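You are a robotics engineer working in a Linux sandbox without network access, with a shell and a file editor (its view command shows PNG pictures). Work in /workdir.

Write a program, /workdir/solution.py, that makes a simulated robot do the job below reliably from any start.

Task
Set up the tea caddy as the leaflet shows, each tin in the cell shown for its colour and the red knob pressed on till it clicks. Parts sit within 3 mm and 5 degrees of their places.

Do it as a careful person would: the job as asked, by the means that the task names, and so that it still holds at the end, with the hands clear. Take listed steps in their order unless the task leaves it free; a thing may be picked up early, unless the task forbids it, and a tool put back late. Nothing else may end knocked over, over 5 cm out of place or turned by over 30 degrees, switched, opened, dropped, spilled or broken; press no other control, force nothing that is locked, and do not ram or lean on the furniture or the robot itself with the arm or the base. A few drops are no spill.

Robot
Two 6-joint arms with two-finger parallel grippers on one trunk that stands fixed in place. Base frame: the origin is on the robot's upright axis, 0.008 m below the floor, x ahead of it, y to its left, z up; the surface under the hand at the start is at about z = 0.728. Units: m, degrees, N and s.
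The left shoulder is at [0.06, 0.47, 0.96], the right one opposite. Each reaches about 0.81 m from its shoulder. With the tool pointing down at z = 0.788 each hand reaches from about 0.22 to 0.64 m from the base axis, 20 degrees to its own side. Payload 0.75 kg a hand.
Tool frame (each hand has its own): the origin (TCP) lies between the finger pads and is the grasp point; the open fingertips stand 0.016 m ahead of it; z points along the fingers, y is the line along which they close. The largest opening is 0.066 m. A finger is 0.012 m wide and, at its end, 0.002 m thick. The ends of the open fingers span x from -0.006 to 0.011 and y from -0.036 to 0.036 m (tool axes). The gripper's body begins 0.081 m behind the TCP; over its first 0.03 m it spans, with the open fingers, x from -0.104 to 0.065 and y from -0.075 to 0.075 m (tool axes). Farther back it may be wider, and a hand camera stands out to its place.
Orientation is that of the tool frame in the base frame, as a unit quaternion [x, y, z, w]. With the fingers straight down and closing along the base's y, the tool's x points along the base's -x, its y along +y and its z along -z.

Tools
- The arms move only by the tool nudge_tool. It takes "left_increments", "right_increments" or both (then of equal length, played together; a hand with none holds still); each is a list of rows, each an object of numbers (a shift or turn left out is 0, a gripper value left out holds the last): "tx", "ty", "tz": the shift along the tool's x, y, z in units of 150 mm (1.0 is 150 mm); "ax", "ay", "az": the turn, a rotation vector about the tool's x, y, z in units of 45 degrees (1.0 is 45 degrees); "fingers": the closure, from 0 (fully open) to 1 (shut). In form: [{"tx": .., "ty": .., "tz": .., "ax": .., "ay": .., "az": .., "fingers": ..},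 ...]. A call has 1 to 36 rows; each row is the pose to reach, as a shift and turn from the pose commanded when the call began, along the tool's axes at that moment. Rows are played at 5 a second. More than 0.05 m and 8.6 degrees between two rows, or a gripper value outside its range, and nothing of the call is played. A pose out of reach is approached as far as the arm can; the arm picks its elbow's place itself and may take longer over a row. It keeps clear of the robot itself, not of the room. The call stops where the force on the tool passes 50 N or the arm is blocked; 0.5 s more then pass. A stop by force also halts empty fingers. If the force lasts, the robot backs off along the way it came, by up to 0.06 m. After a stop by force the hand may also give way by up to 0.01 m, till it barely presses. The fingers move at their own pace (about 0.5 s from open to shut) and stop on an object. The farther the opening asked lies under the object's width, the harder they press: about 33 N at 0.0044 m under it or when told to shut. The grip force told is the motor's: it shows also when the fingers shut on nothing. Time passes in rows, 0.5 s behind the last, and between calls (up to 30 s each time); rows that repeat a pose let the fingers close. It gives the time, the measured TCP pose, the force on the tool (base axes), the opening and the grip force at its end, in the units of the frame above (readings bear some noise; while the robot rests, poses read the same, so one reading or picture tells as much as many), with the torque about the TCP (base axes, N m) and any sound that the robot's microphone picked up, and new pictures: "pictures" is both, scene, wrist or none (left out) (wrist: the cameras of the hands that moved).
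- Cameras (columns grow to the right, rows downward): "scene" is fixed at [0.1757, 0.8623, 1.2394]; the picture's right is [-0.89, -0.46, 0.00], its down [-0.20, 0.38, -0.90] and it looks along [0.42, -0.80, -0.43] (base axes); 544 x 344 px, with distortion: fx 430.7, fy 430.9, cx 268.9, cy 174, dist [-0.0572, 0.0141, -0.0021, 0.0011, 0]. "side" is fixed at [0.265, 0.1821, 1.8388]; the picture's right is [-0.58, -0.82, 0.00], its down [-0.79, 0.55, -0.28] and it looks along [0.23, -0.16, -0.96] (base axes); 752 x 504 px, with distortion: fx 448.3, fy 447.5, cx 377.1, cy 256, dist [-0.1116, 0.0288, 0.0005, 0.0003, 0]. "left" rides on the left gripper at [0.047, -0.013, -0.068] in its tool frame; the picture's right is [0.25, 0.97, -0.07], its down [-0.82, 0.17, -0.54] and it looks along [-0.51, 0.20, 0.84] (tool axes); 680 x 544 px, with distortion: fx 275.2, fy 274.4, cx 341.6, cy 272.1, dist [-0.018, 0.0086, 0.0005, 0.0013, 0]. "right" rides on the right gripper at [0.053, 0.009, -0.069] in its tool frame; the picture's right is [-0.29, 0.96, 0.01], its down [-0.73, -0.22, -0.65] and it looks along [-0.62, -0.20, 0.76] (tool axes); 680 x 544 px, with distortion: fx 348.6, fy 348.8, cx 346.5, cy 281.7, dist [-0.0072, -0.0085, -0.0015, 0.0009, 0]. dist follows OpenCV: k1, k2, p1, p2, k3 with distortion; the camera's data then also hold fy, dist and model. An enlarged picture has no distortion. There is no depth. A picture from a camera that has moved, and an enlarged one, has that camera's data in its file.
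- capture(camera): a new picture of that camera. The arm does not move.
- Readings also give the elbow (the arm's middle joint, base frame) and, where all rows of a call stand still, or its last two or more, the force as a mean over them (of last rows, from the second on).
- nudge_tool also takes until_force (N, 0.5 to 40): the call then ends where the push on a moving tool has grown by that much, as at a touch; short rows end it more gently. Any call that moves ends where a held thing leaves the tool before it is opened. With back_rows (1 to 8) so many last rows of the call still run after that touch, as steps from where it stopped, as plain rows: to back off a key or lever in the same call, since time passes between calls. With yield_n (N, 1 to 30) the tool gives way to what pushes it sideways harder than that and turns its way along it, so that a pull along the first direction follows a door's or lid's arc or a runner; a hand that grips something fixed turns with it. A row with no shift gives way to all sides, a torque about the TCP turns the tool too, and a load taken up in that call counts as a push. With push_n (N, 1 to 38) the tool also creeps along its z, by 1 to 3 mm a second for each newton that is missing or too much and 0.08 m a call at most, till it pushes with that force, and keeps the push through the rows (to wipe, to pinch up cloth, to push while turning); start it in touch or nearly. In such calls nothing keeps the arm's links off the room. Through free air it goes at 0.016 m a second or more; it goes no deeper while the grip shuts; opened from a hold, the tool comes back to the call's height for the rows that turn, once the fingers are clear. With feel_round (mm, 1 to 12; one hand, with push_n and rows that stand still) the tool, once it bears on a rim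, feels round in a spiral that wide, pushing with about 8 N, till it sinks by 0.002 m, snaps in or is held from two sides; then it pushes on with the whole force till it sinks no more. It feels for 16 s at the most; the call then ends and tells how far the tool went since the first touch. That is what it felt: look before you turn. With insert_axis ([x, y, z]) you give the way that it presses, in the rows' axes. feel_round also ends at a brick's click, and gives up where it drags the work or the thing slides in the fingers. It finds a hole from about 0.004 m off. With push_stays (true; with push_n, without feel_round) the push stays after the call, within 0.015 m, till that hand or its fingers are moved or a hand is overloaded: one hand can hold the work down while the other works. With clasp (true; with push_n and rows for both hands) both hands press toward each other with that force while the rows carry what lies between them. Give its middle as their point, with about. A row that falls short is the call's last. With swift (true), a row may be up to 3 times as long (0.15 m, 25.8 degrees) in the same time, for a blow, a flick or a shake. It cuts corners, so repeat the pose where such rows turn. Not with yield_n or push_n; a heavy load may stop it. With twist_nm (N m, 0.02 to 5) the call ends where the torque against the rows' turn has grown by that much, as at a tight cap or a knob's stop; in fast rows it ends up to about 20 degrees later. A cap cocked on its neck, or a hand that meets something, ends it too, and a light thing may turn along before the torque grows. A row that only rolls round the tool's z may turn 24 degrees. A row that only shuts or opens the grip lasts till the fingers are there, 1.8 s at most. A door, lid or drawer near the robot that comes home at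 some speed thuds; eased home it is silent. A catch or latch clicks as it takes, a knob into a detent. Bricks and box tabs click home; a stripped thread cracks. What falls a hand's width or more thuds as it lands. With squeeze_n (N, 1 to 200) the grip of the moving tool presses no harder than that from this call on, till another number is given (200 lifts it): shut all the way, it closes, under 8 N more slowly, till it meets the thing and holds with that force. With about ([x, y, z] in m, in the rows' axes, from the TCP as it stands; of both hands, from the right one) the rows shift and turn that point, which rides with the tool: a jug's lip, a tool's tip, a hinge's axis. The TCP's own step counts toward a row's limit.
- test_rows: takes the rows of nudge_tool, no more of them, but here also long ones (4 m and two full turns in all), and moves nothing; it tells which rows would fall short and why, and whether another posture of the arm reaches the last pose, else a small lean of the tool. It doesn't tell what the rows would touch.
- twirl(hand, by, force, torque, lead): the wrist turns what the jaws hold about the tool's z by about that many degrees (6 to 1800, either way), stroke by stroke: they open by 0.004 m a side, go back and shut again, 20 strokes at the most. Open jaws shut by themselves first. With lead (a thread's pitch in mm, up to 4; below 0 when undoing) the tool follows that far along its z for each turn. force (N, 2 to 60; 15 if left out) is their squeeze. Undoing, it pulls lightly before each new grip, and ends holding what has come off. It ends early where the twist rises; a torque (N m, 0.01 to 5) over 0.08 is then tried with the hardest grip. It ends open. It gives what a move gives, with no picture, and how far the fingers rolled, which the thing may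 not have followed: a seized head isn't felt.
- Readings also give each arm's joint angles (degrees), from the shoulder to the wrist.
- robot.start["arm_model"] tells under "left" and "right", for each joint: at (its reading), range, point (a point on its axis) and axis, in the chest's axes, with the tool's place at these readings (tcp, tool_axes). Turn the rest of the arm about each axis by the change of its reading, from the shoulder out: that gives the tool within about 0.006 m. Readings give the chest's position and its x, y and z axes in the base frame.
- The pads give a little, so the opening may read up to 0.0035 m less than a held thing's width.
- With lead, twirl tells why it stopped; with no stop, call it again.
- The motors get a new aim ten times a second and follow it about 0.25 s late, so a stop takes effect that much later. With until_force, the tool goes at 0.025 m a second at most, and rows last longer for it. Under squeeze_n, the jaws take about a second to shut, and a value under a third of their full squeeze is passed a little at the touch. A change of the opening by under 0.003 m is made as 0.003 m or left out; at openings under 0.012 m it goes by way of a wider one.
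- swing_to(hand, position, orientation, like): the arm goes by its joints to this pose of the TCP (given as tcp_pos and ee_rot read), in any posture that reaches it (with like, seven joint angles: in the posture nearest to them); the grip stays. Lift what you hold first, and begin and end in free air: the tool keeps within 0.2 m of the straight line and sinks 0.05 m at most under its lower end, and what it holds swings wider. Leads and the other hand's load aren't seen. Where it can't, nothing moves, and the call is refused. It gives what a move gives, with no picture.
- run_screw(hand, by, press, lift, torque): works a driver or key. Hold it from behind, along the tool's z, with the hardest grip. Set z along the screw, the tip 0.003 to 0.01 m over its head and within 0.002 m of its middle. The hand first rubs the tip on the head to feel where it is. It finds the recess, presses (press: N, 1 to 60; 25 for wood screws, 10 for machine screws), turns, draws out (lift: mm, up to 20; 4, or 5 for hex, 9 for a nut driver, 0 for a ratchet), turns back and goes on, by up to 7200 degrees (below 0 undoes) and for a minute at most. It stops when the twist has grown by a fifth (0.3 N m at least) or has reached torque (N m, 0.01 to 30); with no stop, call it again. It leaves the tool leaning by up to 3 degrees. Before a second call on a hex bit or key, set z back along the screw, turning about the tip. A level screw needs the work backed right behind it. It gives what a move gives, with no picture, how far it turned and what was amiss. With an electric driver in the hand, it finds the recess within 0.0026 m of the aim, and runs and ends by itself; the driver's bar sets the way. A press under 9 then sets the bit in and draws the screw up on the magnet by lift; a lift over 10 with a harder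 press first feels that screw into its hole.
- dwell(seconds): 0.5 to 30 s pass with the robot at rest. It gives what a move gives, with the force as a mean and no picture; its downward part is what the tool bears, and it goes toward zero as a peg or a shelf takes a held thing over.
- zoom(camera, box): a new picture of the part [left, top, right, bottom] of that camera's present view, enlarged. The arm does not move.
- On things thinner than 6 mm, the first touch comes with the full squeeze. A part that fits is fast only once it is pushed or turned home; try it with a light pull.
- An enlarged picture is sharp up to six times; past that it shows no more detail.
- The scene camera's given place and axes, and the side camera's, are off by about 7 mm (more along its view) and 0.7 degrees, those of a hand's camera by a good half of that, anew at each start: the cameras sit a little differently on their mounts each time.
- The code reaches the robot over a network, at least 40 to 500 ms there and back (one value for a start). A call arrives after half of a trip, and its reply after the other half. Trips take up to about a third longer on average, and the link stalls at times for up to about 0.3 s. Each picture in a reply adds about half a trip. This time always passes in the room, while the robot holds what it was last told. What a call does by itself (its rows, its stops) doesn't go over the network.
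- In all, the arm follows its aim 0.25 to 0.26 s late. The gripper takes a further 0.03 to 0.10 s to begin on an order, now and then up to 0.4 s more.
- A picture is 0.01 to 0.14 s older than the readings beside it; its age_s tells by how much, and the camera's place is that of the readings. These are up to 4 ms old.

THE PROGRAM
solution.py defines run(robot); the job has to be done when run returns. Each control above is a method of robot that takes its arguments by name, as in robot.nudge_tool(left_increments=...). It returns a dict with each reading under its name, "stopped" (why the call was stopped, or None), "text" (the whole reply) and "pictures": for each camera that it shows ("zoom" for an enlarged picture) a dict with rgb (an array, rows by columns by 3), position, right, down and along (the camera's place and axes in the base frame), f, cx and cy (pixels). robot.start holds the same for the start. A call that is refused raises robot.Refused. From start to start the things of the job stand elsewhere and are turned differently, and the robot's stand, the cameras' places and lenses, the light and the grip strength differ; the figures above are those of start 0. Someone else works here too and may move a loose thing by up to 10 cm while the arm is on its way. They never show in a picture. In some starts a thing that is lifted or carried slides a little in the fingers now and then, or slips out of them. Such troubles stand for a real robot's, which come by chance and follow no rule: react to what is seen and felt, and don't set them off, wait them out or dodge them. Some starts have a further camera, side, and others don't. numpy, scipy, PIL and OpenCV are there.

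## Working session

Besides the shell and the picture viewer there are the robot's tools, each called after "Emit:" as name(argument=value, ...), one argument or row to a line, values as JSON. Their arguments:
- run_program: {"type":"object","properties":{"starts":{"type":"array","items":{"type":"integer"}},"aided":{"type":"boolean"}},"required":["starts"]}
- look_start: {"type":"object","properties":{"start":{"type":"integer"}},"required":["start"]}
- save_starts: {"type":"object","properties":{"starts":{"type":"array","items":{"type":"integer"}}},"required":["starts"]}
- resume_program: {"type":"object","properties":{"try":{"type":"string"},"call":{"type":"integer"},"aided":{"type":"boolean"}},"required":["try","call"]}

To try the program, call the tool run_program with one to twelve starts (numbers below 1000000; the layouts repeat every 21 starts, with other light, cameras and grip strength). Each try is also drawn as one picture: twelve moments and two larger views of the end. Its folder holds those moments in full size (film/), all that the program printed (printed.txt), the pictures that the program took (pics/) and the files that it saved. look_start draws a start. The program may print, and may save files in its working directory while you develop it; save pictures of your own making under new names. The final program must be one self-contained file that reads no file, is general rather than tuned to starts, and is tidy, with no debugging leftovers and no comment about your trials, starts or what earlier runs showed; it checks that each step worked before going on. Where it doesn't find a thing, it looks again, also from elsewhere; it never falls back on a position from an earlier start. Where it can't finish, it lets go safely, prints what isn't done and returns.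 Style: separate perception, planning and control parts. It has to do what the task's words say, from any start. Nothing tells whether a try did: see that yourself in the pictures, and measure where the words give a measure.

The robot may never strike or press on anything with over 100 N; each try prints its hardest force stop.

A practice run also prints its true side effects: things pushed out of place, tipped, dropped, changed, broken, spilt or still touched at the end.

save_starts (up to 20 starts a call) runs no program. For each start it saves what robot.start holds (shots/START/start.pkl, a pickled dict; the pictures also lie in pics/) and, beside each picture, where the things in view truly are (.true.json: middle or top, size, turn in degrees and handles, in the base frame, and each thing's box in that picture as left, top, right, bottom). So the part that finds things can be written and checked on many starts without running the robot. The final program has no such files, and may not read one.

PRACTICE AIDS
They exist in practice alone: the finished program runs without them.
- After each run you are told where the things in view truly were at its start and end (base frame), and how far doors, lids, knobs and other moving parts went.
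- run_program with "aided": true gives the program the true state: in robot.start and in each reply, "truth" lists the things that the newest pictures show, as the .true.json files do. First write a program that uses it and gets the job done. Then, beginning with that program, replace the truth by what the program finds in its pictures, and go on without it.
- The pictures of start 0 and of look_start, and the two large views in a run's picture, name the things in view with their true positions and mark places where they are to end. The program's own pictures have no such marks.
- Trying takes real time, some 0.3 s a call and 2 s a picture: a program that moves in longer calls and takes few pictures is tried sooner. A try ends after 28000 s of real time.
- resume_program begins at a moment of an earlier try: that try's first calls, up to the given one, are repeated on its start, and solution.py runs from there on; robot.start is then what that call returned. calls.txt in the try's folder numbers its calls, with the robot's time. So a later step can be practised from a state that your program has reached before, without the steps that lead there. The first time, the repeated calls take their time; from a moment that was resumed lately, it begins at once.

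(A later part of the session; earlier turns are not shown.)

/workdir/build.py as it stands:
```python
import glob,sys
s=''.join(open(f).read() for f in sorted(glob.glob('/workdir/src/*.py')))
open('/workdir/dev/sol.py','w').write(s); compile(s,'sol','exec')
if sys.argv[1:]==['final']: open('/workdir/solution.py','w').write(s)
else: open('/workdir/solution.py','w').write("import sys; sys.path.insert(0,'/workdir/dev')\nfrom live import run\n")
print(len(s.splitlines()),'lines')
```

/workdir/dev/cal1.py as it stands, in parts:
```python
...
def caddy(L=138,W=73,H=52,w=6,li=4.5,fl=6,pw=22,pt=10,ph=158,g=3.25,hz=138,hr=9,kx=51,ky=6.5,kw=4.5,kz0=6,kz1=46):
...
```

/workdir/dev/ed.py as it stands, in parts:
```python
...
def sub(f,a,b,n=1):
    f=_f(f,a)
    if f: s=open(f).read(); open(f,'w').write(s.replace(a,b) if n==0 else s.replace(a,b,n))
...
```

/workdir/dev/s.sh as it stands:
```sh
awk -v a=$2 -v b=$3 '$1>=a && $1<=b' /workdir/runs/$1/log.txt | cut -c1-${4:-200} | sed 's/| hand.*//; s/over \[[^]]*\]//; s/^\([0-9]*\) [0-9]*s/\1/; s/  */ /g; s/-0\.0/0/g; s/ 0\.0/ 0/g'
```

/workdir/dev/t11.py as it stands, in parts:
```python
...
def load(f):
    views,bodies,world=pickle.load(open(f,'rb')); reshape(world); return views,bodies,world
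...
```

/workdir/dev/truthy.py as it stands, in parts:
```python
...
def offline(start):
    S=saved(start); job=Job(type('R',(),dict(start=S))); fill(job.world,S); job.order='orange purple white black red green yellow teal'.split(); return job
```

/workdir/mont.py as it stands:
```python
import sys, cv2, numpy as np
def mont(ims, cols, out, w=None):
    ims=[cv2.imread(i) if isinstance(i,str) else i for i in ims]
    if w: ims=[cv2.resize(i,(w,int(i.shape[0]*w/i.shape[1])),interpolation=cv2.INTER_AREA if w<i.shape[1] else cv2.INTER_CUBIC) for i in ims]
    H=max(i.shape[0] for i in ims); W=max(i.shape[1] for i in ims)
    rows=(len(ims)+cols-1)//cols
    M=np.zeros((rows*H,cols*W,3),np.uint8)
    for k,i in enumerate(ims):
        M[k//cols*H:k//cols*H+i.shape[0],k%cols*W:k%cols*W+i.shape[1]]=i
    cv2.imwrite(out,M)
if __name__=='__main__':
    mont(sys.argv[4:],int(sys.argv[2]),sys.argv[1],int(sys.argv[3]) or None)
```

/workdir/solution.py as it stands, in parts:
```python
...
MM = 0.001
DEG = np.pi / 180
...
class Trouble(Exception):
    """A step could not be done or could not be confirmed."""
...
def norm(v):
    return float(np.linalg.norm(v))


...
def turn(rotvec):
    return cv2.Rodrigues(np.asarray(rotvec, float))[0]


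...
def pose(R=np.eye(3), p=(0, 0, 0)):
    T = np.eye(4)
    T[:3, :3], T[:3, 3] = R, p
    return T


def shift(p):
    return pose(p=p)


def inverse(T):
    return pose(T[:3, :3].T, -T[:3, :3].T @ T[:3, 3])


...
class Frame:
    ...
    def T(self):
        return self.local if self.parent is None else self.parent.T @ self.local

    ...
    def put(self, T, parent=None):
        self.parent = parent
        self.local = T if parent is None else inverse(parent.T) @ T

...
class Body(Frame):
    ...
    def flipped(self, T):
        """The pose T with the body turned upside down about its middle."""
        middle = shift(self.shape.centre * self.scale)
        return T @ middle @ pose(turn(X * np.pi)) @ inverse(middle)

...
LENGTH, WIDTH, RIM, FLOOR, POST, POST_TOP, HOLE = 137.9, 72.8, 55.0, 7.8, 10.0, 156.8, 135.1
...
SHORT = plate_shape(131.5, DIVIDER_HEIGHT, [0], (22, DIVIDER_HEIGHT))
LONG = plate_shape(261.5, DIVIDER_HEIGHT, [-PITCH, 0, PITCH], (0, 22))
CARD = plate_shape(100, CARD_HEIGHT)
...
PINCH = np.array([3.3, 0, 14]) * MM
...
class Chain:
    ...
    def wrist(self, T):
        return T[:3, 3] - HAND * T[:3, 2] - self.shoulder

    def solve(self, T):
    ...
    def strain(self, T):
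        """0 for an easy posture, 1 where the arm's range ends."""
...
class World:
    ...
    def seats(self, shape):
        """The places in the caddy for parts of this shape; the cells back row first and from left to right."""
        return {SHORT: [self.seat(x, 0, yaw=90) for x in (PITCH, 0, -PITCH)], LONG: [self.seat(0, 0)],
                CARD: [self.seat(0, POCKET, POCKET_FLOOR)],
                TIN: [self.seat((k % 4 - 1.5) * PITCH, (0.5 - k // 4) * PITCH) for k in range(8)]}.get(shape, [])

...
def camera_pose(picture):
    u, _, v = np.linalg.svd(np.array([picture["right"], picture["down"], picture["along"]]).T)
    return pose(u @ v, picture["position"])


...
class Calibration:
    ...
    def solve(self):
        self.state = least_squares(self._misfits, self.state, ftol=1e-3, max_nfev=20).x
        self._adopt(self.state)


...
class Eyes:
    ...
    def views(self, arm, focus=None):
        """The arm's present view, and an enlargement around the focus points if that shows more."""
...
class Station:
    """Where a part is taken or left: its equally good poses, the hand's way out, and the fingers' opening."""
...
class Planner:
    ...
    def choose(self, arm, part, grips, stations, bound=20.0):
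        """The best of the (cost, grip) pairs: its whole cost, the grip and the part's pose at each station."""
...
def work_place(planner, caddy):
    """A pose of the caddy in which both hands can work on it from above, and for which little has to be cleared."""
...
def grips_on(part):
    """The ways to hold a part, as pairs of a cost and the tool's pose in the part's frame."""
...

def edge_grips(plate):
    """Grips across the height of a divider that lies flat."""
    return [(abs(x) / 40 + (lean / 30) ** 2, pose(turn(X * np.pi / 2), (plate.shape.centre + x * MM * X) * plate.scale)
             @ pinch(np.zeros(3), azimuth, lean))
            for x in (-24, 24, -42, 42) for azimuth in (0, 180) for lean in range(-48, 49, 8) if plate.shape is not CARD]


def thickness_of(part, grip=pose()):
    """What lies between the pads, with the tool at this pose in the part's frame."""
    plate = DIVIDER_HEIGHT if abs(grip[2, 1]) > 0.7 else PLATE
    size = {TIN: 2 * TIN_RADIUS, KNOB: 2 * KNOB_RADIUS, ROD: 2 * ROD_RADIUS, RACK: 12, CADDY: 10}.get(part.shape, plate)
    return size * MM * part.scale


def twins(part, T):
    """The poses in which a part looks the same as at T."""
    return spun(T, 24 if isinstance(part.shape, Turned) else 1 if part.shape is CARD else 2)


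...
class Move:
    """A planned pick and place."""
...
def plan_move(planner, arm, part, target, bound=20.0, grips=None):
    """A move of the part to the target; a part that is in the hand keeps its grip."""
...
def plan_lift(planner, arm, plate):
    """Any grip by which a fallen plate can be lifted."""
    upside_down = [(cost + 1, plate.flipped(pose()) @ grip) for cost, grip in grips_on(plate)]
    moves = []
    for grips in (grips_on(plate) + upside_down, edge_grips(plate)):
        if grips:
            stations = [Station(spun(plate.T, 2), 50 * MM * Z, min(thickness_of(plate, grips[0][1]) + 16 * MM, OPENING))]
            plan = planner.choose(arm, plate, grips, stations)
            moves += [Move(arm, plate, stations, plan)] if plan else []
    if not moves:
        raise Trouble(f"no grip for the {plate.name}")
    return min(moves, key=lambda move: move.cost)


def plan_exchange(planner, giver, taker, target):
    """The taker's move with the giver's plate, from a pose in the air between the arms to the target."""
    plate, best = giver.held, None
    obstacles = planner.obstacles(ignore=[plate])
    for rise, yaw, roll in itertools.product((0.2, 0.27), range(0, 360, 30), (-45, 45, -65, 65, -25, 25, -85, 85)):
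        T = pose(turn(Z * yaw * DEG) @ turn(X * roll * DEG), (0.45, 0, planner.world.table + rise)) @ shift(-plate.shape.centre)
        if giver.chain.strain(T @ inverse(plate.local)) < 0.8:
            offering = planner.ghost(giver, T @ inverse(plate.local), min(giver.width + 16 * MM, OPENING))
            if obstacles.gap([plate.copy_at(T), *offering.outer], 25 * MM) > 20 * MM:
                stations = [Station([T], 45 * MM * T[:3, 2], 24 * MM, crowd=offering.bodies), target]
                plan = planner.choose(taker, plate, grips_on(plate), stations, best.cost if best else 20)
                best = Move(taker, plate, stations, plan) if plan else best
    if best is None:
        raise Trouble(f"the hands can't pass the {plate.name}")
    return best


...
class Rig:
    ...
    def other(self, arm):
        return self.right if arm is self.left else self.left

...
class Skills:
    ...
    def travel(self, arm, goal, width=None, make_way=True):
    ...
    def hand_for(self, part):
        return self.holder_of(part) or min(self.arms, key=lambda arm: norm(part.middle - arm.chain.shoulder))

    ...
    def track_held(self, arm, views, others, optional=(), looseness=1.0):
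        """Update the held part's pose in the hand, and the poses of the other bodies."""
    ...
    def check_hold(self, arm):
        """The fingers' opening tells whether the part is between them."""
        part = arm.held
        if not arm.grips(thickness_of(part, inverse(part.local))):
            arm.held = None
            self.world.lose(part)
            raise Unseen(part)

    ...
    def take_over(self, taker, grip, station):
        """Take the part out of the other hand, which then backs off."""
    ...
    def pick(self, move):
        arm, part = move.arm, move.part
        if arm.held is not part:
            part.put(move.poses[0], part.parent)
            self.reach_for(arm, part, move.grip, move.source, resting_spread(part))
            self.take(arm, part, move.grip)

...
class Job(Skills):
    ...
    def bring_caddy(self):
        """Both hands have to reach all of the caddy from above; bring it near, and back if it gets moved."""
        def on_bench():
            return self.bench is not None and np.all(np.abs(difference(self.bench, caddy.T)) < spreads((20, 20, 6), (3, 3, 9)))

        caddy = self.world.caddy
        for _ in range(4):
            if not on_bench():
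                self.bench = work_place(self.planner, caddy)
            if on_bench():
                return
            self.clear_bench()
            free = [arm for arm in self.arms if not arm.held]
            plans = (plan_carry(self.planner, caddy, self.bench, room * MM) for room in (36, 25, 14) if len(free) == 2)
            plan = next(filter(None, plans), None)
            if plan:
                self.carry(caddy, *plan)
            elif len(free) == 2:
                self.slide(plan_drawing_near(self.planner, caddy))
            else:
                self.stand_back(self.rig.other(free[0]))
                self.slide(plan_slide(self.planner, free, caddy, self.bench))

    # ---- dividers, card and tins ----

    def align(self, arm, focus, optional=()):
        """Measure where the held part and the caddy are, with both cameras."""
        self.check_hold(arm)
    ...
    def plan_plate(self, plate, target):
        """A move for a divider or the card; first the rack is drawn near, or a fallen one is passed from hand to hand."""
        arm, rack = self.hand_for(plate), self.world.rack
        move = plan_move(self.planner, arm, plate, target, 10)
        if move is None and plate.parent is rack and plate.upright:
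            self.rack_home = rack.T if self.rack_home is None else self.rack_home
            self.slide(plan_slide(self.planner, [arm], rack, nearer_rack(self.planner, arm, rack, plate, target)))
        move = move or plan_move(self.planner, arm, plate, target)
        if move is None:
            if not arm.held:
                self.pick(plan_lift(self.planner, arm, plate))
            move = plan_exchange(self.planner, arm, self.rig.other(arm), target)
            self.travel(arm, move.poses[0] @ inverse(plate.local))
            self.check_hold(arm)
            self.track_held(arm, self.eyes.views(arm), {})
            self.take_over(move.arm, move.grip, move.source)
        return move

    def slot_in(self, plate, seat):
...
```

```bash
cd /workdir && python3 mont.py v/a.jpg 3 1500 runs/036_start213/pics/{132_left,133_right,134_zoom}.png && cat runs/036_start213/pics/132_left.json; cat dev/mock.py; cat dev/mockall.sh; ls surveys | head -30
```

```text
{"position": [0.3909, -0.0287, 0.8941], "right": [0.3041, -0.9441, -0.1278], "down": [-0.6475, -0.3033, 0.6991], "along": [-0.6988, -0.1298, -0.7035], "f": 302.3, "cx": 333.4, "cy": 268.3, "fy": 303.0, "dist": [0.0011, 0.0062, -0.0011, -0.0015, 0], "model": "radial", "age_s": 0.048}import os,sys,time
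os.makedirs('/tmp/mock'+sys.argv[1],exist_ok=True); os.chdir('/tmp/mock'+sys.argv[1])
import live; from hooks import *
Eyes.views=lambda *a,**k:[]; Eyes.track=lambda *a,**k:[]; Eyes.gone=Eyes.prefer=Eyes.lies_otherwise=lambda *a,**k:[]; G.pics=False; sol.ATTEMPTS=1
class Mock:
    class Refused(Exception): pass
    def __init__(s,st):
        s.job=offline(st); s.job.surveyed=True; s.start=s.job.rig.reply; s.t=0
        s.cmd={a.name:a.chain.forward(a.aim) for a in s.job.arms}; s.w={a.name:.066 for a in s.job.arms}; s.q={a.name:a.q for a in s.job.arms}
    def reply(s):
        r=dict(stopped=None,text='',time=s.t)
        for a in s.job.arms:
            n=a.name; aim=a.chain.solve(s.cmd[n]); aim=aim+DROOP*a.chain.levers(aim); q=s.q[n]=np.clip(s.q[n],aim-FRICTION,aim+FRICTION); T=a.chain.forward(q)
            j=np.zeros(7); j[MOVING_JOINTS]=q*a.chain.signs/DEG
            r.update({n+'_joint angles':j,n+'_tcp_pos':T[:3,3],n+'_ee_rot':Rotation.from_matrix(T[:3,:3]).as_quat(),n+'_gripper_width':s.w[n],n+'_force':[0,0,0],n+'_wrist_torque':[0,0,0]})
        return r
    def dwell(s,seconds): return s.reply()
    def swing_to(s,hand,position,orientation,like): s.cmd[hand]=pose(Rotation.from_quat(orientation).as_matrix(),position); return s.reply()
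    def nudge_tool(s,**k):
        for a in s.job.arms:
            rows=k.get(a.name+'_increments')
            if rows:
                Ts=[pose()]+[twist(np.array([r.get(c,0) for c in'tx ty tz ax ay az'.split()])*np.repeat([.15,45*DEG],3)) for r in rows]
                for A,B in zip(Ts,Ts[1:]): d=difference(A,B); assert norm(d[:3])<.05 and norm(d[3:])<8.6*DEG,d
                s.cmd[a.name]=s.cmd[a.name]@Ts[-1]; n=len(rows)
                if 'fingers' in rows[-1]:
                    p=apply(a.tool.T,PINCH)[None]; near=[b for b in s.job.world.things if b.distance(p)[0]<.002]
                    s.w[a.name]=max([(1-rows[-1]['fingers'])*.066]+[(.01 if abs(a.tool.T[:3,1]@b.T[:3,0])>.5 else .044*b.scale) if b.shape is CADDY else thickness_of(b) for b in near[:1]])
        s.t+=n*.2+.8; return s.reply()
def sq(job,goals):
    ax=job.world.rod.T[:3,2]; job.rig.clicks=1
    for a,g in goals.items():
        q=a.line(g)[-1]; L=Limb(a.chain,a.pressing_aim(-22*a.chain.side*ax,q=q),a.width); print(a.name[0],'%.0f'%(Obstacles([job.world.trunk],0).gap(L.outer,.09)/MM),'lean %.0f'%(np.arccos(abs(g[:3,2]@ax))/DEG),end=' ')
Job.squeeze_handle=sq
for st in map(int,sys.argv[1:]):
    t=time.time(); m=Mock(st); print('##',st,end=' '); live.run(m); print(f'sim {m.t:.0f}s calls {G.n} cpu {time.time()-t:.0f}s',flush=True)
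cd /workdir/dev; python3 mock.py 0 1 2 3 4 5 6 7 8 9 > /tmp/m1.txt 2>&1 & python3 mock.py 10 11 12 13 14 15 16 17 18 19 > /tmp/m2.txt 2>&1; wait; cat /tmp/m1.txt /tmp/m2.txt | sed -E 's/([a-z ]{4,6} [0-9]+ \[[^]]*\]; )*([a-z ]{4,6} [0-9]+) \[[^]]*\];/\2/'
0.pkl
11.pkl
13.pkl
5.pkl
7.pkl
8.pkl
```

View /workdir/v/a.jpg

```text
read_image /workdir/v/a.jpg failed: ret.returncode=1, ret.stderr=b'convert: the picture is 4500x1202 pixels; each side may be at most 4096\n'
```

```bash
cd /workdir && python3 mont.py v/a.jpg 3 500 runs/036_start213/pics/{132_left,133_right,134_zoom}.png; cat dev/truthy.py
```

```text
import sol; from sol import *
NAMES=dict(assam='red',rooibos='orange',chamomile='yellow',green='green',mint='teal',berry='purple',jasmine='white',chai='black')
def truth(r,n): return [t for t in r['truth'] if t['name']==n]
def tscale(S): return truth(S,'caddy handle')[0]['size'][2]/.329
def tcaddy(S):
    t=truth(S,'tea caddy')[0]; return pose(turn(Z*t['yaw']*DEG),[*t['centre'][:2],t['foot_top_z'][0]])@shift([0,-.005,0])
def fill(w,S):
    s=w.caddy.scale=tscale(S); w.caddy.put(tcaddy(S)); w.measure(); shorts=list(w.shorts)
    for t in S['truth']:
        n=t['name']; T=pose(turn(Z*t['yaw']*DEG),[*t['centre'][:2],t['foot_top_z'][0]])
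        if 'tin' in n: w.tins[NAMES[n.split()[0]]].put(T)
        if 'knob' in n: w.knob.put(T)
        if 'short' in n: shorts.pop().put(T)
        if 'long' in n: w.long.put(T); w.rack.put(T@shift([0,-.04*s,-.008*s]))
        if 'card' in n: w.card.put(T)
        if n=='caddy handle':
            a=(t['yaw']+90)%180+(0 if t['tilt']==90 else 7.5)
            w.rod.put(pose(turn(Z*a*DEG)@turn(Y*t['tilt']*DEG),t['centre'])@shift([0,0,-ROD_LENGTH/2*MM*s]))
            w.rest.put(pose(turn(Z*a*DEG),[*t['centre'][:2],w.table]))
    for b in w.plates: b.put(b.T,w.rack)
    for b in w.things: b.lost=False
    return w
def saved(start):
    import pickle,json,glob
    S=pickle.load(open(f'/workdir/shots/{start}/start.pkl','rb')); tr={}
    for f in glob.glob(f'/workdir/shots/{start}/**/*.true.json',recursive=True):
        J=json.load(open(f))
        for t in (J if isinstance(J,list) else J['things']): tr[t['name']+str(t['centre'])]=t
    S['truth']=list(tr.values()); return S
def offline(start):
    S=saved(start); job=Job(type('R',(),dict(start=S))); fill(job.world,S); job.order='orange purple white black red green yellow teal'.split(); return job
```

View /workdir/v/a.jpg

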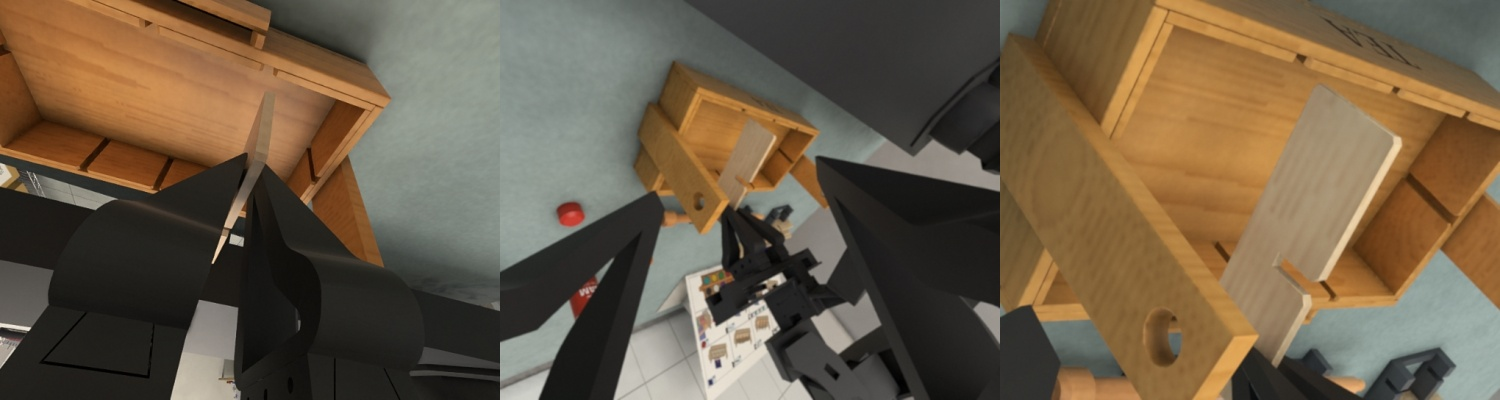

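```bash
cd /workdir && python3 build.py >/dev/null; cp bak/solution_036.py solution.py; cat > dev/t60.py <<'E'
import json,sys
from truthy import *
np.set_printoptions(suppress=True,linewidth=200,precision=3)
job=offline(3); ch=job.left.chain
def cam(f):
    J=json.load(open(f)); return camera_pose(J)
C0=cam('/workdir/runs/036_start213/pics/000_left.json'); 
for n in (121,123,132):
    C=cam(f'/workdir/runs/036_start213/pics/{n}_left.json'); T=C@inverse(ch.mount)
    print(n,T[:3,3],T[:3,2],norm(ch.wrist(T)),ch.solve(T)/DEG,ch.strain(T))
print(ch.limits/DEG, ch.shoulder)
E
cd dev && python3 t60.py
```

```text
121 [0.487 0.419 0.807] [-0.048 -0.137 -0.989] 0.43972436079319843 [-3.13  29.994 98.165 -9.874 54.569 83.285] 0
123 [0.487 0.417 0.766] [-0.051 -0.146 -0.988] 0.4378668828536053 [ -3.111  35.131  98.674 -11.313  49.243  85.513] 0
132 [ 0.331 -0.038  0.832] [-0.126  0.099 -0.987] 0.6092436407257875 [-60.671  72.227  11.23   -3.669 105.035 115.065] 1.4414546908595849
[[-175.  175.]
 [-104.   70.]
 [   2.  178.]
 [-175.  175.]
 [  12.  126.]
 [-175.  175.]] [0.06 0.47 0.96]
```

Emit:
save_starts(
  starts=[213],
)

```text
shots/213: start.pkl, pics/000_scene.true.json, pics/000_right.true.json, pics/000_left.true.json, pics/000_side.true.json
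```

```bash
cd /workdir/dev && sed -i 's/offline(3)/offline(213)/' t60.py && python3 t60.py; cat ../src/g_calibration.py ../src/g_tracking.py
```

```text
121 [0.488 0.419 0.804] [ 0.016 -0.094 -0.995] 0.42801676017595314 [ -4.311  28.468 101.338  -7.071  49.08   83.089] 0
123 [0.488 0.417 0.763] [ 0.013 -0.104 -0.995] 0.42614980065039054 [ -4.278  33.744 101.836  -8.562  43.539  85.199] 0
132 [ 0.331 -0.039  0.83 ] [-0.09   0.031 -0.995] 0.5943407438727069 [-60.661  61.08   33.603  -3.651  89.417 118.309] 0.9446914624235627
[[-175.  175.]
 [-104.   70.]
 [   2.  178.]
 [-175.  175.]
 [  12.  126.]
 [-175.  175.]] [0.06 0.47 0.96]


def spreads(shifts, turns):
    """Spreads for a fit, from mm and degrees."""
    return np.r_[np.ones(3) * shifts * MM, np.ones(3) * turns * DEG]


class Shot:
    """A hand camera's picture, with both arms as they stood."""

    def __init__(self, picture, arm, other):
        self.picture = picture
        self.limb, self.other = (Limb(a.chain, a.q, a.width) for a in (arm, other))
        self.view = View(picture, self.limb.camera, self.limb.fingers + self.other.bodies)

    def refresh(self):
        self.limb.place()
        self.other.place()


def calibrate_mount(chain, shots):
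    """Find the camera's place on the hand from the outlines of the fingers."""
    camera, sights = Frame(chain.mount), []
    for shot in shots:
        fingers = [Body(f.name, f.shape, f.colour, f.local) for f in shot.limb.fingers]
        view = View(shot.picture, camera, fingers)
        sights += [(view, finger) for finger in fingers]
    fit = Fit(sights, [], {camera: spreads((3, 3, 6), 0.25)}, rounds=(1.3, 0.8, 0.4, 0.2, 0.1))
    if fit.support()[1] < 0.4:
        raise Trouble(f"the {chain.name} camera doesn't show its fingers clearly")
    chain.mount = camera.local


class Calibration:
    """Joint errors, the parts' scale and the caddy's pose, from the cameras' poses relative to the caddy."""

    ARM_SPREADS = np.array([0.7, 0.5, 0.6, 2.5, 2.5, 3.5, 0, 0.6, 1.2, 4, 4, 0, 0.25, 0.25, 0.25]) * DEG

    def __init__(self, chains, caddy):
        self.chains, self.mounts = chains, [chain.mount for chain in chains]
        self.caddy, self.guess = caddy, caddy.T.copy()
        self.sightings, self.state = {}, np.zeros(35)

    def add(self, shot, aside=None):
        """Locate a shot's camera by the caddy's edges. aside: how far (px) the caddy appears from a rough guess."""
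        camera, limb, caddy = shot.view.camera, shot.limb, self.caddy
        spread = np.diag(spreads(6, 1.5))
        if aside is not None:
            middle = caddy.at(0, 0, RIM / 2)
            pixel = np.clip(shot.view.project(middle), 0, shot.view.size)
            camera.put(pose(turn(np.cross(*shot.view.rays([pixel + aside, pixel]))) @ camera.T[:3, :3], camera.p), limb.tool)
            spread = spread_about(camera, pose(camera.T[:3, :3], middle), spreads((7, 7, 20), 3))
        fit = Fit([(shot.view, caddy)], [caddy], {camera: spread}, rounds=(1, 0.8, 0.6, 0.3, 0.12, 0.03))
        seen = inverse(caddy.T) @ camera.T
        seen[:3, 3] /= caddy.scale
        shot.refresh()
        count, share = fit.support()
        if count > 50 and share > 0.5:
            covariance = spread @ fit.covariance @ spread.T + np.diag(spreads(0.3, 0.06) ** 2)
            whiten = np.linalg.cholesky(np.linalg.inv(covariance)).T
            self.sightings[shot] = (limb.chain, limb.q, limb.chain.levers(limb.q), seen, whiten)

    def _adopt(self, x):
        for chain, mount, values in zip(self.chains, self.mounts, x[:30].reshape(2, 15) * self.ARM_SPREADS):
            chain.offsets, chain.sag = values[:6], values[6:12]
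            chain.mount = shift(PINCH) @ pose(turn(values[12:])) @ shift(-PINCH) @ mount
        self.caddy.scale = 1 + 0.06 * x[30]
        self.caddy.put(self.guess @ twist(np.r_[0.05 * x[31:34], 0, 0, 0.2 * x[34]]))

    def _misfits(self, x):
        self._adopt(x)
        gaps = [whiten @ difference(self.caddy.T @ pose(seen[:3, :3], self.caddy.scale * seen[:3, 3]),
                                    chain.forward(q + chain.offsets + chain.sag * levers) @ chain.mount)
                for chain, q, levers, seen, whiten in self.sightings.values()]
        return np.concatenate([x] + [gap / (1 + gap @ gap / 30) ** 0.25 for gap in gaps])

    def solve(self):
        self.state = least_squares(self._misfits, self.state, ftol=1e-3, max_nfev=20).x
        self._adopt(self.state)


def calibrate_arms(chains, shots, world):
    """Find the caddy, and by it the errors of both arms."""
    for shot in shots:
        shot.refresh()
    asides = find_caddy(Search([shot.view for shot in shots], world), world.caddy)
    calibration = Calibration(chains, world.caddy)
    for rough in (True, False, False):
        for shot, aside in zip(shots, asides):
            calibration.add(shot, aside if rough else None)
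        calibration.solve()
        for shot in shots:
            shot.refresh()
    if any(sum(shot.limb.chain is chain for shot in calibration.sightings) < 3 for chain in chains):
        raise Trouble("the caddy isn't seen clearly")
    world.caddy.lost = False
    world.measure()


class Unseen(Trouble):
    """A thing isn't where it was thought to be."""

    def __init__(self, body):
        super().__init__(f"the {body.name} isn't where it was expected")
        self.body = body


class Eyes:
    """Takes pictures with the hand cameras and keeps the world's poses up to date."""

    def __init__(self, robot, world, arms):
        self.robot, self.world, self.arms = robot, world, arms

    def _other(self, arm):
        return self.arms[arm is self.arms[0]]

    def shot(self, arm):
        return Shot(self.robot.capture(camera=arm.name)["pictures"][arm.name], arm, self._other(arm))

    def views(self, arm, focus=None):
        """The arm's present view, and an enlargement around the focus points if that shows more."""
        masks = arm.fingers + self._other(arm).bodies
        views = [View(self.robot.capture(camera=arm.name)["pictures"][arm.name], arm.camera, masks)]
        if focus is not None:
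            pixels, size = views[0].project(focus), views[0].size
            half = size / 2 * max(np.max((np.ptp(pixels, axis=0) + 50) / size), 0.25)
            if half[0] < 0.33 * size[0] and views[0].holds(pixels).any():
                middle = np.clip((pixels.min(0) + pixels.max(0)) / 2, half, size - half)
                box = [int(v) for v in np.r_[middle - half, middle + half]]
                views.append(View(self.robot.zoom(camera=arm.name, box=box)["pictures"]["zoom"], arm.camera, masks))
        return views

    def fit(self, views, loose, rounds=(1.0, 0.5, 0.2, 0.06)):
        """Fit the loose bodies with the dividers that stand in them, and trim the poses of the hands that look."""
        bodies = [*loose, *(b for b in self.world.known if b.shape in (SHORT, LONG) and b.parent in loose and b not in loose)]
        looking = [arm for arm in self.arms if any(view.camera is arm.camera for view in views)]
        hands = {arm.tool: spreads(1.0, 0.3) for arm in looking}
        return Fit(list(itertools.product(views, bodies)), [*self.world.known, self.world.trunk], {**loose, **hands}, rounds)

    def track(self, views, loose, optional=(), least=0.4):
        """Update the loose bodies from the views; all but the optional ones have to show."""
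        expected, best, most = {body: body.local for body in loose}, None, -1
        for wider in (1, 3):
            fit = self.fit(views, {body: wider * spread for body, spread in loose.items()})
            fit.undo()
            shares = {body: fit.confidence(body) for body in loose if body not in optional}
            if min(shares.values(), default=1) > most + 0.1 * (most >= least):
                best, most, weakest = fit, min(shares.values(), default=1), min(shares, key=shares.get, default=None)
            if most > 0.7:
                break
        if most < least:
            raise Unseen(weakest)
        best.redo()
        for arm in self.arms:
            arm.adopt_trim()
        for body, local in expected.items():
            if body.parent and np.abs(apply(local, body.shape.vertices) - apply(body.local, body.shape.vertices)).max() > 2 * MM:
                self.prefer(views, body, local, 0.25 * loose[body])

    def evidence_for(self, views, part, local, spread, rounds=(1, 0.4)):
        """How well the part fits the views from this pose on, and the pose that it ends in."""
        before, part.local = part.local, local
        fit = Fit([(view, part) for view in views], [*self.world.known, self.world.trunk], {part: spread(part)}, rounds)
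        found, part.local = part.local, before
        return fit.evidence(), found

    def prefer(self, views, part, local, spread):
        """A wide search may end on a neighbouring edge; take this other pose if it fits the views better."""
        options = [self.evidence_for(views, part, start, lambda _: spread) for start in (part.local, local)]
        part.local = max(options, key=lambda option: option[0])[1]

    def lies_otherwise(self, views, part):
        """Try all the ways in which a tin or the knob can rest where it is; tell whether another one fits better."""
        def weigh(T, spread):
            evidence, T = self.evidence_for(views, part, T, lambda b: spread_about(b, shift(b.middle), spread), (1, 0.5, 0.15))
            return evidence * plausibility(T), T

        spot = shift((*part.middle[:2], self.world.table))
        ([standing], spread), (lying, lying_spread) = stances_of(part)
        options = [weigh(spot @ T, spread) for T in (standing, part.flipped(standing))]
        most, best = max(options + [weigh(spot @ T, lying_spread) for T in lying], key=lambda option: option[0])
        otherwise = best[:3, 2] @ part.T[:3, 2] < 0.95 and most > max(1.1 * weigh(part.T, spread)[0], CLEARLY)
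        part.put(best if otherwise else part.T)
        return otherwise

    def gone(self, views, bodies, update=False):
        """Those of the bodies that these views should show, but don't."""
        missing = []
        for body in bodies:
            middle = shift(body.middle)
            turns = (0.1, 0.1, 0) if body.shape in (TIN, KNOB) else (0.1, 0.1, 2)
            fit = Fit(list(itertools.product(views, self.world.group(body))), [*self.world.known, self.world.trunk],
                      {body: spread_about(body, middle, spreads((4, 4, 0.7), turns))})
            if sum(edges.proof.sum() for edges in fit.edges) > 14 and fit.support()[1] < 0.33:
                missing.append(body)
            if not update or body in missing:
                fit.undo()
        return missing

    def find_in_hand(self, arm, views, spread):
        """Search for a part that has slid or swivelled between the pads; only a clearly better pose is taken."""
        def trial(angle, drop):
            part.local = shift(PINCH - drop * MM * arm.tool.T[2, :3]) @ pose(turn(Y * angle * DEG)) @ shift(-PINCH) @ before
            fit = self.fit(views, {part: 2 * spread})
            found = part.local
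            fit.undo()
            return fit, found

        part, before = arm.held, arm.held.local
        options = [(1.2 * trial(0, 0)[0].evidence(), before)]
        for fit, found in itertools.starmap(trial, itertools.product(range(-60, 61, 12), (0, 8, 16))):
            options.append((fit.evidence() * (fit.confidence(part) > 0.45), found))
        part.local = max(options, key=lambda option: option[0])[1]
```

```bash
cd /workdir && echo '{"213": {"steps": [1]}}' > dev/plan.json && python3 build.py && cat solution.py
```

```text
2866 lines
import sys; sys.path.insert(0,'/workdir/dev')
from live import run
```

Emit:
run_program(
  starts=[213],
)

```text
start 213: the program ran to its end; ended at 312 s after 179 calls; force stops 0; side effects: none; picture: runs/038_start213/film.png
truly, at the start (base frame, m): tea caddy middle [0.598, 0.059, 0.79], turned -105.0 degrees; short divider middle [0.495, 0.379, 0.745], turned -82.0 degrees; short divider middle [0.533, 0.378, 0.745], turned -82.0 degrees; short divider middle [0.568, 0.4, 0.745], turned -82.0 degrees; long divider middle [0.607, 0.388, 0.745], turned -82.0 degrees; tea menu card middle [0.644, 0.393, 0.778], turned -82.0 degrees; assam tea tin middle [0.612, -0.118, 0.757], turned -117.0 degrees; green tea tin middle [0.391, -0.284, 0.757], turned -118.0 degrees; chamomile tea tin middle [0.484, -0.338, 0.757], turned -111.0 degrees; mint tea tin middle [0.523, -0.252, 0.757], turned -150.0 degrees; rooibos tea tin middle [0.471, -0.094, 0.757], turned -99.0 degrees; berry tea tin middle [0.613, -0.269, 0.757], turned -126.0 degrees; jasmine tea tin middle [0.637, -0.378, 0.757], turned -136.0 degrees; chai tea tin middle [0.344, -0.161, 0.757], turned -119.0 degrees; caddy handle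 middle [0.463, 0.111, 0.739], turned -7.0 degrees; handle knob middle [0.434, -0.161, 0.727], turned -106.0 degrees
truly, at the end (base frame, m): tea caddy middle [0.301, 0.022, 0.79], turned -90.0 degrees; short divider middle [0.295, -0.039, 0.745], turned 0.0 degrees; short divider middle [0.533, 0.378, 0.745], turned -82.0 degrees; short divider middle [0.568, 0.4, 0.745], turned -82.0 degrees; long divider middle [0.607, 0.388, 0.745], turned -82.0 degrees; tea menu card middle [0.644, 0.394, 0.778], turned -82.0 degrees; assam tea tin middle [0.612, -0.118, 0.757], turned -117.0 degrees; green tea tin middle [0.391, -0.284, 0.757], turned -118.0 degrees; chamomile tea tin middle [0.484, -0.338, 0.757], turned -111.0 degrees; mint tea tin middle [0.523, -0.252, 0.757], turned -150.0 degrees; rooibos tea tin middle [0.471, -0.094, 0.757], turned -99.0 degrees; berry tea tin middle [0.613, -0.269, 0.757], turned -126.0 degrees; jasmine tea tin middle [0.637, -0.378, 0.757], turned -136.0 degrees; chai tea tin middle [0.444, -0.458, 0.757], turned -163.0 degrees; caddy handle middle [0.463, 0.111, 0.739], turned -7.0 degrees; handle knob middle [0.434, -0.161, 0.727], turned -106.0 degrees
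131 a pose was out of reach. play<feed<insert<slot_in| DONE 179
```

```bash
cd /workdir && cp bak/solution_036.py solution.py; bash dev/s.sh 038_start213 96 179 170
```

```text
97 . move_by l 8 [271.5 153.4 892.0] w 33.0 F [0.5 -0.4 -2.4]
98 . move_by r 8 [295.3 -141.0 891.4] w 64.9 F [1.4 2.8 -0.9]
100 fit carry | caddy 262 0.92 [-0.4 0.4 0 0 0.1 0.2] 
100 SLOT_IN short divider
101 . travel l 25 [486.3 422.4 805.0] w 13.3 F [0.6 -0.9 1.0]
102 fit size_up | short divider 57 0.80 [-0.7 0.2 -0.2 0 0 0.3] 
102 settle 0 [-1.7 1.2 1.2] [-0.1 0.1 0.4]
103 . settle l 8 [487.0 421.4 761.8] w 13.3 F [0.0 0.6 1.6]
104 . settle l 2 [485.8 421.0 761.6] w 13.3 F [1.9 1.0 -2.3]
105 . settle l 2 [486.7 420.3 763.4] w 13.3 F [1.0 -0.1 -1.1]
105 settle 3 [-1.2 -0.8 -0.5] [-0.3 0.1 -0.3]
106 fit reach_for | short divider 57 0.82 [0.1 0.1 0 0 0 0.1] 
107 . settle l 2 [488.5 421.0 763.5] w 13.3 F [3.5 0.9 -1.7]
107 settle 1 [0.6 0 -0.3] [0.2 0 0]
107 TAKE left short divider
108 . grip l 2 [488.4 420.9 763.5] w 3.7 F [2.5 -0.2 -0.1]
109 . move_by l 7 [487.7 421.2 802.6] w 3.4 F [0.0 0.3 -1.3]
110 . travel r 13 [340.0 -332.2 1054.7] w 64.9 F [-0.3 -0.5 -2.1]
112 . travel l 50 [250.0 -44.0 829.9] w 3.4 F [0.4 0.3 0.4]
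112 WATCH right
113 . travel r 11 [374.8 -147.1 860.3] w 64.9 F [-3.7 -1.6 1.0]
116 fit track_held | caddy 350 0.97 [0.4 0 0 0 0 0] | short divider 174 0.83 [-2.4 0 -2.6 0.1 4.8 0] 
117 . settle l 5 [249.6 -41.9 814.6] w 3.4 F [-0.1 -1.2 0.8]
117 settle 1 [0.1 -0.7 0.8] [-0.2 -0.1 -0.2]
120 fit track_held | caddy 352 0.97 [-0.2 0 0 0 0 0] | short divider 182 0.83 [-0.1 0 -0.3 0 0 0] 
121 . settle l 2 [249.5 -40.6 809.5] w 3.4 F [-0.8 -0.3 1.2]
121 settle 1 [0 0.6 -0.2] [0.1 -0.1 -0.1]
122 . feed l 2 [249.5 -41.1 806.8] w 3.4 F [1.6 -1.6 1.7]
123 . feed l 3 [249.2 -40.8 802.0] w 3.4 F [0.0 1.1 1.3]
124 . feed l 3 [249.1 -40.7 793.0] w 3.4 F [0.4 1.0 1.0]
125 . feed l 4 [249.2 -40.7 782.1] w 3.4 F [-0.7 0.7 0.7]
126 . feed l 4 [249.2 -40.8 771.3] w 3.4 F [1.2 -0.1 1.4]
127 . feed l 3 [249.8 -40.3 764.6] w 3.4 F [-1.0 4.3 1.8]
128 . feed l 2 [250.0 -41.1 764.6] w 3.4 F [-0.9 1.6 -0.6]
129 !! ["left hand out of reach, approached as far as the arm can: row 1 (row 1: the arm would meet the robot's body; short by 011 m and 2.0 degrees)"] [0.2507, -0
131 PRINT 131 Trouble: a pose was out of reach. play<feed<insert<slot_in
131 RECOVER short divider
132 . move_by l 9 [249.6 -41.1 824.5] w 3.4 F [-0.3 -0.2 -3.1]
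132 SLOT_IN short divider
134 . travel l 39 [465.2 44.1 1003.4] w 3.4 F [0.4 0.3 -1.1]
135 fit track_held | short divider 51 0.81 [-0.4 -0.1 -0.5 0 0.2 0] 
136 . travel r 32 [413.6 -6.6 1043.7] w 23.5 F [-1.3 -5.1 -2.2]
137 fit size_up | short divider 67 0.80 [-1.3 0.4 0.9 0.1 -0.2 0.1] 
138 . settle r 2 [413.7 -3.0 1045.8] w 23.5 F [-2.3 -5.3 -1.2]
138 settle 1 [-1.1 0.1 -0.4] [-0.3 0.2 0.3]
139 . settle r 9 [430.2 -11.9 1006.4] w 23.5 F [0.1 1.2 2.2]
139 settle 1 [-1.1 0.6 1.0] [0.0 0.2 0.1]
140 fit reach_for | short divider 52 0.82 [-0.2 0 0.1 -0.1 -0.2 0] 
141 . settle r 2 [430.6 -10.3 1006.5] w 23.5 F [-2.5 -4.5 -2.2]
142 . settle r 2 [429.6 -11.9 1001.3] w 23.5 F [2.9 5.7 0.7]
143 . settle r 2 [430.4 -13.0 1003.8] w 23.5 F [-0.3 0.5 -2.5]
144 . settle r 2 [431.7 -12.0 1005.6] w 23.5 F [-1.2 -1.9 0.7]
144 settle 4 [0.3 0.3 0] [-0.1 -0.2 0.1]
144 TAKE right short divider
145 . grip r 2 [431.7 -12.0 1005.6] w 3.4 F [-2.1 -3.3 -1.3]
145 LET_GO left
146 . grip l 2 [465.2 43.8 1004.4] w 23.5 F [0.3 -0.5 -1.4]
148 . move_by l 7 [452.3 59.8 1032.7] w 23.5 F [5.7 -6.9 -4.1]
149 . travel r 22 [320.3 -38.8 829.5] w 3.4 F [-2.4 -0.2 -0.5]
149 WATCH left
150 . travel l 31 [213.4 98.0 921.8] w 65.6 F [1.0 0.5 2.1]
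153 fit track_held | caddy 284 0.98 [-0.7 0.3 0 0 0 0.1] | short divider 197 0.83 [0.1 -0.2 0.6 -0.1 -0.1 0.3] 
154 . settle r 4 [318.2 -40.3 815.0] w 3.4 F [-2.2 -2.3 0.2]
154 settle 1 [1.4 -0.1 -0.4] [-0.1 0.4 0.1]
157 fit track_held | caddy 288 0.95 [0 -0.1 0 0 0 0] | short divider 200 0.88 [0.0 0.1 -0.1 0 0.1 -0.1] 
158 . settle r 2 [317.1 -41.1 809.4] w 3.4 F [-0.9 -0.7 0.6]
159 . settle r 2 [317.0 -41.4 808.4] w 3.4 F [-3.2 -3.3 -0.3]
160 . settle r 2 [317.8 -40.1 809.8] w 3.4 F [2.6 3.8 -2.4]
161 . settle r 2 [315.9 -41.1 809.1] w 3.4 F [2.4 2.0 -0.9]
162 . settle r 2 [316.4 -41.0 811.0] w 3.4 F [-4.1 -4.9 -0.8]
162 settle 5 [-0.4 -0.8 0.1] [-0.1 -0.1 -0.1]
163 . feed r 2 [316.7 -40.6 807.2] w 3.4 F [-4.2 -4.8 -0.2]
164 . feed r 3 [317.4 -40.2 801.7] w 3.4 F [-0.4 -0.8 1.6]
165 . feed r 3 [317.4 -39.8 793.7] w 3.4 F [0.4 -0.8 0.9]
166 . feed r 4 [317.5 -39.9 782.5] w 3.4 F [0.9 0.5 0.9]
167 . feed r 4 [317.2 -39.8 772.3] w 3.4 F [1.0 0 1.6]
168 . feed r 3 [317.2 -40.2 765.6] w 3.4 F [2.0 0.3 1.8]
169 . feed r 2 [316.7 -40.7 764.2] w 3.7 F [2.2 -0.4 9.0]
169 feed 7 [-0.1 -0.4 0.3]
170 . ease r 2 [316.4 -41.0 764.2] w 3.4 F [-1.3 -1.7 -0.2]
173 fit track_held | caddy 312 0.92 [0.2 0.1 0 0 0 -0.1] | short divider 102 0.60 [0.0 -0.1 0.1 -0.1 0 0] 
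173 fit track_held | caddy 310 0.93 [0.2 0.1 0 0 0 -0.1] | short divider 58 0.59 [0.1 0.2 0 0.7 -0.2 0.2] 
173 feed 0 [-0.6 -0.7 -1.8]
173 LET_GO right caddy
174 . grip r 2 [316.7 -40.4 764.7] w 12.6 F [1.0 0.7 0.2]
176 . move_by r 7 [315.8 -40.8 806.9] w 12.6 F [0.7 -0.5 -2.6]
179 fit leave_seated | caddy 436 0.92 [-0.1 0 0 0 0 0.1] | short divider 90 0.68 [-0.4 -0.4 -0.3 0.2 0.1 0] 
179 fit leave_seated | caddy 436 0.94 [-0.2 0 0 0 0 0.1] | short divider 93 0.80 [-0.5 -0.2 -0.3 0.6 0.1 0] 
179 SEATED short divider [-0.5 -0.2 -0.3 0.6 0.1 0]
```

```bash
cd /workdir && cat dev/ed.py; grep -n "def flipped" -A4 src/*.py; cat > /tmp/e.py <<'E'
from dev.ed import *
sub('h_planning','''def edge_grips(plate):''','''def bottom_grips(plate):
    return [(cost + 1, plate.flipped(pose()) @ grip) for cost, grip in grips_on(plate)]


def edge_grips(plate):''')
sub('h_planning','''    upside_down = [(cost + 1, plate.flipped(pose()) @ grip) for cost, grip in grips_on(plate)]
    moves = []
    for grips in (grips_on(plate) + upside_down, edge_grips(plate)):''','''    moves = []
    for grips in (grips_on(plate) + bottom_grips(plate), edge_grips(plate)):''')
sub('h_planning','''def plan_exchange(planner, giver, taker, target):
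    """The taker's move with the giver's plate, from a pose in the air between the arms to the target."""''',
'''def plan_exchange(planner, giver, taker, grips, *onward):
    """The taker's move with the giver's plate, from a pose in the air between the arms to any onward stations."""''')
sub('h_planning','''                stations = [Station([T], 45 * MM * T[:3, 2], 24 * MM, crowd=offering.bodies), target]
                plan = planner.choose(taker, plate, grips_on(plate), stations, best.cost if best else 20)
                best = Move(taker, plate, stations, plan) if plan else best
    if best is None:
        raise Trouble(f"the hands can't pass the {plate.name}")
    return best''','''                stations = [Station([T], 45 * MM * edge * T[:3, 2], 24 * MM, crowd=offering.bodies), *onward]
                plan = planner.choose(taker, plate, grips, stations, best.cost if best else 20)
                best = Move(taker, plate, stations, plan) if plan else best
    return best''')
sub('h_planning','''    plate, best = giver.held, None
''','''    plate, edge, best = giver.held, -np.sign(grips[0][1][2, 2]), None
''')
sub('k_job','''        """A move for a divider or the card; first the rack is drawn near, or a fallen one is passed from hand to hand."""''',
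'''        """A move for a divider or the card; if need be, the rack is drawn near or the plate changes hands."""''')
sub('k_job','''        move = move or plan_move(self.planner, arm, plate, target)
        if move is None:
            if not arm.held:
                self.pick(plan_lift(self.planner, arm, plate))
            move = plan_exchange(self.planner, arm, self.rig.other(arm), target)
            self.travel(arm, move.poses[0] @ inverse(plate.local))
            self.check_hold(arm)
            self.track_held(arm, self.eyes.views(arm), {})
            self.take_over(move.arm, move.grip, move.source)
        return move
''','''        for _ in range(4):
            move = move or plan_move(self.planner, self.hand_for(plate), plate, target)
            if move:
                return move
            self.pass_on(plate, target)
        raise Trouble(f"no grip for the {plate.name}")

    def pass_on(self, plate, target):
        """The other hand takes a fallen or badly held plate: so that it can slot it in, or else by its bottom edge."""
        giver = self.hand_for(plate)
        if not giver.held:
            self.pick(plan_lift(self.planner, giver, plate))
        exchange = partial(plan_exchange, self.planner, giver, self.rig.other(giver))
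        move = exchange(grips_on(plate), target) or exchange(bottom_grips(plate))
        if move is None:
            raise Trouble(f"the hands can't pass the {plate.name}")
        self.travel(giver, move.poses[0] @ inverse(plate.local))
        self.check_hold(giver)
        self.track_held(giver, self.eyes.views(giver), {})
        self.take_over(move.arm, move.grip, move.source)
''')
E
PYTHONPATH=. python3 /tmp/e.py && python3 build.py && cp bak/solution_036.py solution.py
cat > dev/t61.py <<'E'
import sys,time
from truthy import *
np.set_printoptions(suppress=True,linewidth=200,precision=3)
job=offline(int(sys.argv[1])); w=job.world; P=job.planner; L,R=job.arms
w.caddy.put(work_place(P,w.caddy))
rng=np.random.default_rng(1)
def hold(arm,plate,grip):
    L.held=R.held=None; arm.held=plate; plate.parent=arm.tool; plate.local=inverse(grip)
for plate,seat in zip([*w.shorts,w.long,w.card],[*w.seats(SHORT),*w.seats(LONG),*w.seats(CARD)]):
    hover=((POST_TOP if plate.shape is LONG else RIM)*w.scale+12)*MM
    target=Station(twins(plate,w.caddy.T@seat),hover*Z,thickness_of(plate)+8*MM)
    G=[g for c,g in grips_on(plate) if c<2.2]
    ok=[g for g in G if hold(L,plate,g) or plan_move(P,L,plate,target,3)]
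    out=[]
    for k in rng.choice(len(ok),5):
        sw=rng.choice([-25,-12,-6,6,12,25]); t=time.time()
        hold(L,plate,ok[k]@shift(PINCH)@pose(turn(Y*sw*DEG))@shift(-PINCH)); s=f'{sw}:'
        for _ in range(4):
            a=job.hand_for(plate); m=plan_move(P,a,plate,target)
            if m: s+='%s%.1f'%(a.name[0],m.cost); break
            o=job.rig.other(a); m=plan_exchange(P,a,o,grips_on(plate),target); s+='t' if m else 'b'
            m=m or plan_exchange(P,a,o,bottom_grips(plate))
            if not m: s+='FAIL'; break
            s+='(%.1f)'%m.cost; hold(o,plate,m.grip)
        out.append(s+' %.0fs'%(time.time()-t))
    print(plate.name,len(ok),out,flush=True)
    L.held=R.held=None; plate.parent=w.caddy; plate.local=seat
E
cd dev; (python3 t61.py 213 > /tmp/a.txt &  python3 t61.py 0 >/tmp/b.txt; wait; cat /tmp/a.txt /tmp/b.txt)
```

```text
import glob
def _f(f,a):
    f='/workdir/'+f
    if a not in open(f).read():
        c=[g for g in glob.glob('/workdir/src/*.py') if a in open(g).read()]
        if len(c)==1 and 'src/' in f: return c[0]
        print('!! NOT FOUND',f,repr(a[:70])); return None
    return f
def sub(f,a,b,n=1):
    f=_f(f,a)
    if f: s=open(f).read(); open(f,'w').write(s.replace(a,b) if n==0 else s.replace(a,b,n))
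def cut(f,a,b,new=''):
    f=_f(f,a)
    if f:
        s=open(f).read(); i=s.index(a); j=len(s) if b is None else s.find(b,i)
        if j<0: print('!! END NOT FOUND',f,repr(b[:70])); open('/tmp/lost_edit.txt','w').write(new)
        else: open(f,'w').write(s[:i]+new+s[j:])
def app(f,s): open('/workdir/'+f,'a').write(s)
src/b_shapes.py:155:    def flipped(self, T):
src/b_shapes.py-156-        """The pose T with the body turned upside down about its middle."""
src/b_shapes.py-157-        middle = shift(self.shape.centre * self.scale)
src/b_shapes.py-158-        return T @ middle @ pose(turn(X * np.pi)) @ inverse(middle)
src/b_shapes.py-159-
short divider 80 ['-25:l2.2 0s', '12:l2.1 0s', '25:l2.1 0s', '-12:l2.2 0s', '-12:l2.1 0s']Traceback (most recent call last):
  File "/tmp/e.py", line 2, in <module>
    sub('h_planning','''def edge_grips(plate):''','''def bottom_grips(plate):
    ~~~^^^^^^^^^^^^^^^^^^^^^^^^^^^^^^^^^^^^^^^^^^^^^^^^^^^^^^^^^^^^^^^^^^^^^^
        return [(cost + 1, plate.flipped(pose()) @ grip) for cost, grip in grips_on(plate)]
        ^^^^^^^^^^^^^^^^^^^^^^^^^^^^^^^^^^^^^^^^^^^^^^^^^^^^^^^^^^^^^^^^^^^^^^^^^^^^^^^^^^^
    
    
    
    
    def edge_grips(plate):''')
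    ^^^^^^^^^^^^^^^^^^^^^^^^^^
  File "/workdir/dev/ed.py", line 10, in sub
    f=_f(f,a)
  File "/workdir/dev/ed.py", line 4, in _f
    if a not in open(f).read():
                ~~~~^^^
FileNotFoundError: [Errno 2] No such file or directory: '/workdir/h_planning'
Traceback (most recent call last):
  File "/workdir/dev/t61.py", line 21, in <module>
    o=job.rig.other(a); m=plan_exchange(P,a,o,grips_on(plate),target); s+='t' if m else 'b'
                          ~~~~~~~~~~~~~^^^^^^^^^^^^^^^^^^^^^^^^^^^^^^
TypeError: plan_exchange() takes 4 positional arguments but 5 were given
Traceback (most recent call last):
  File "/workdir/dev/t61.py", line 21, in <module>
    o=job.rig.other(a); m=plan_exchange(P,a,o,grips_on(plate),target); s+='t' if m else 'b'
                          ~~~~~~~~~~~~~^^^^^^^^^^^^^^^^^^^^^^^^^^^^^^
TypeError: plan_exchange() takes 4 positional arguments but 5 were given
```

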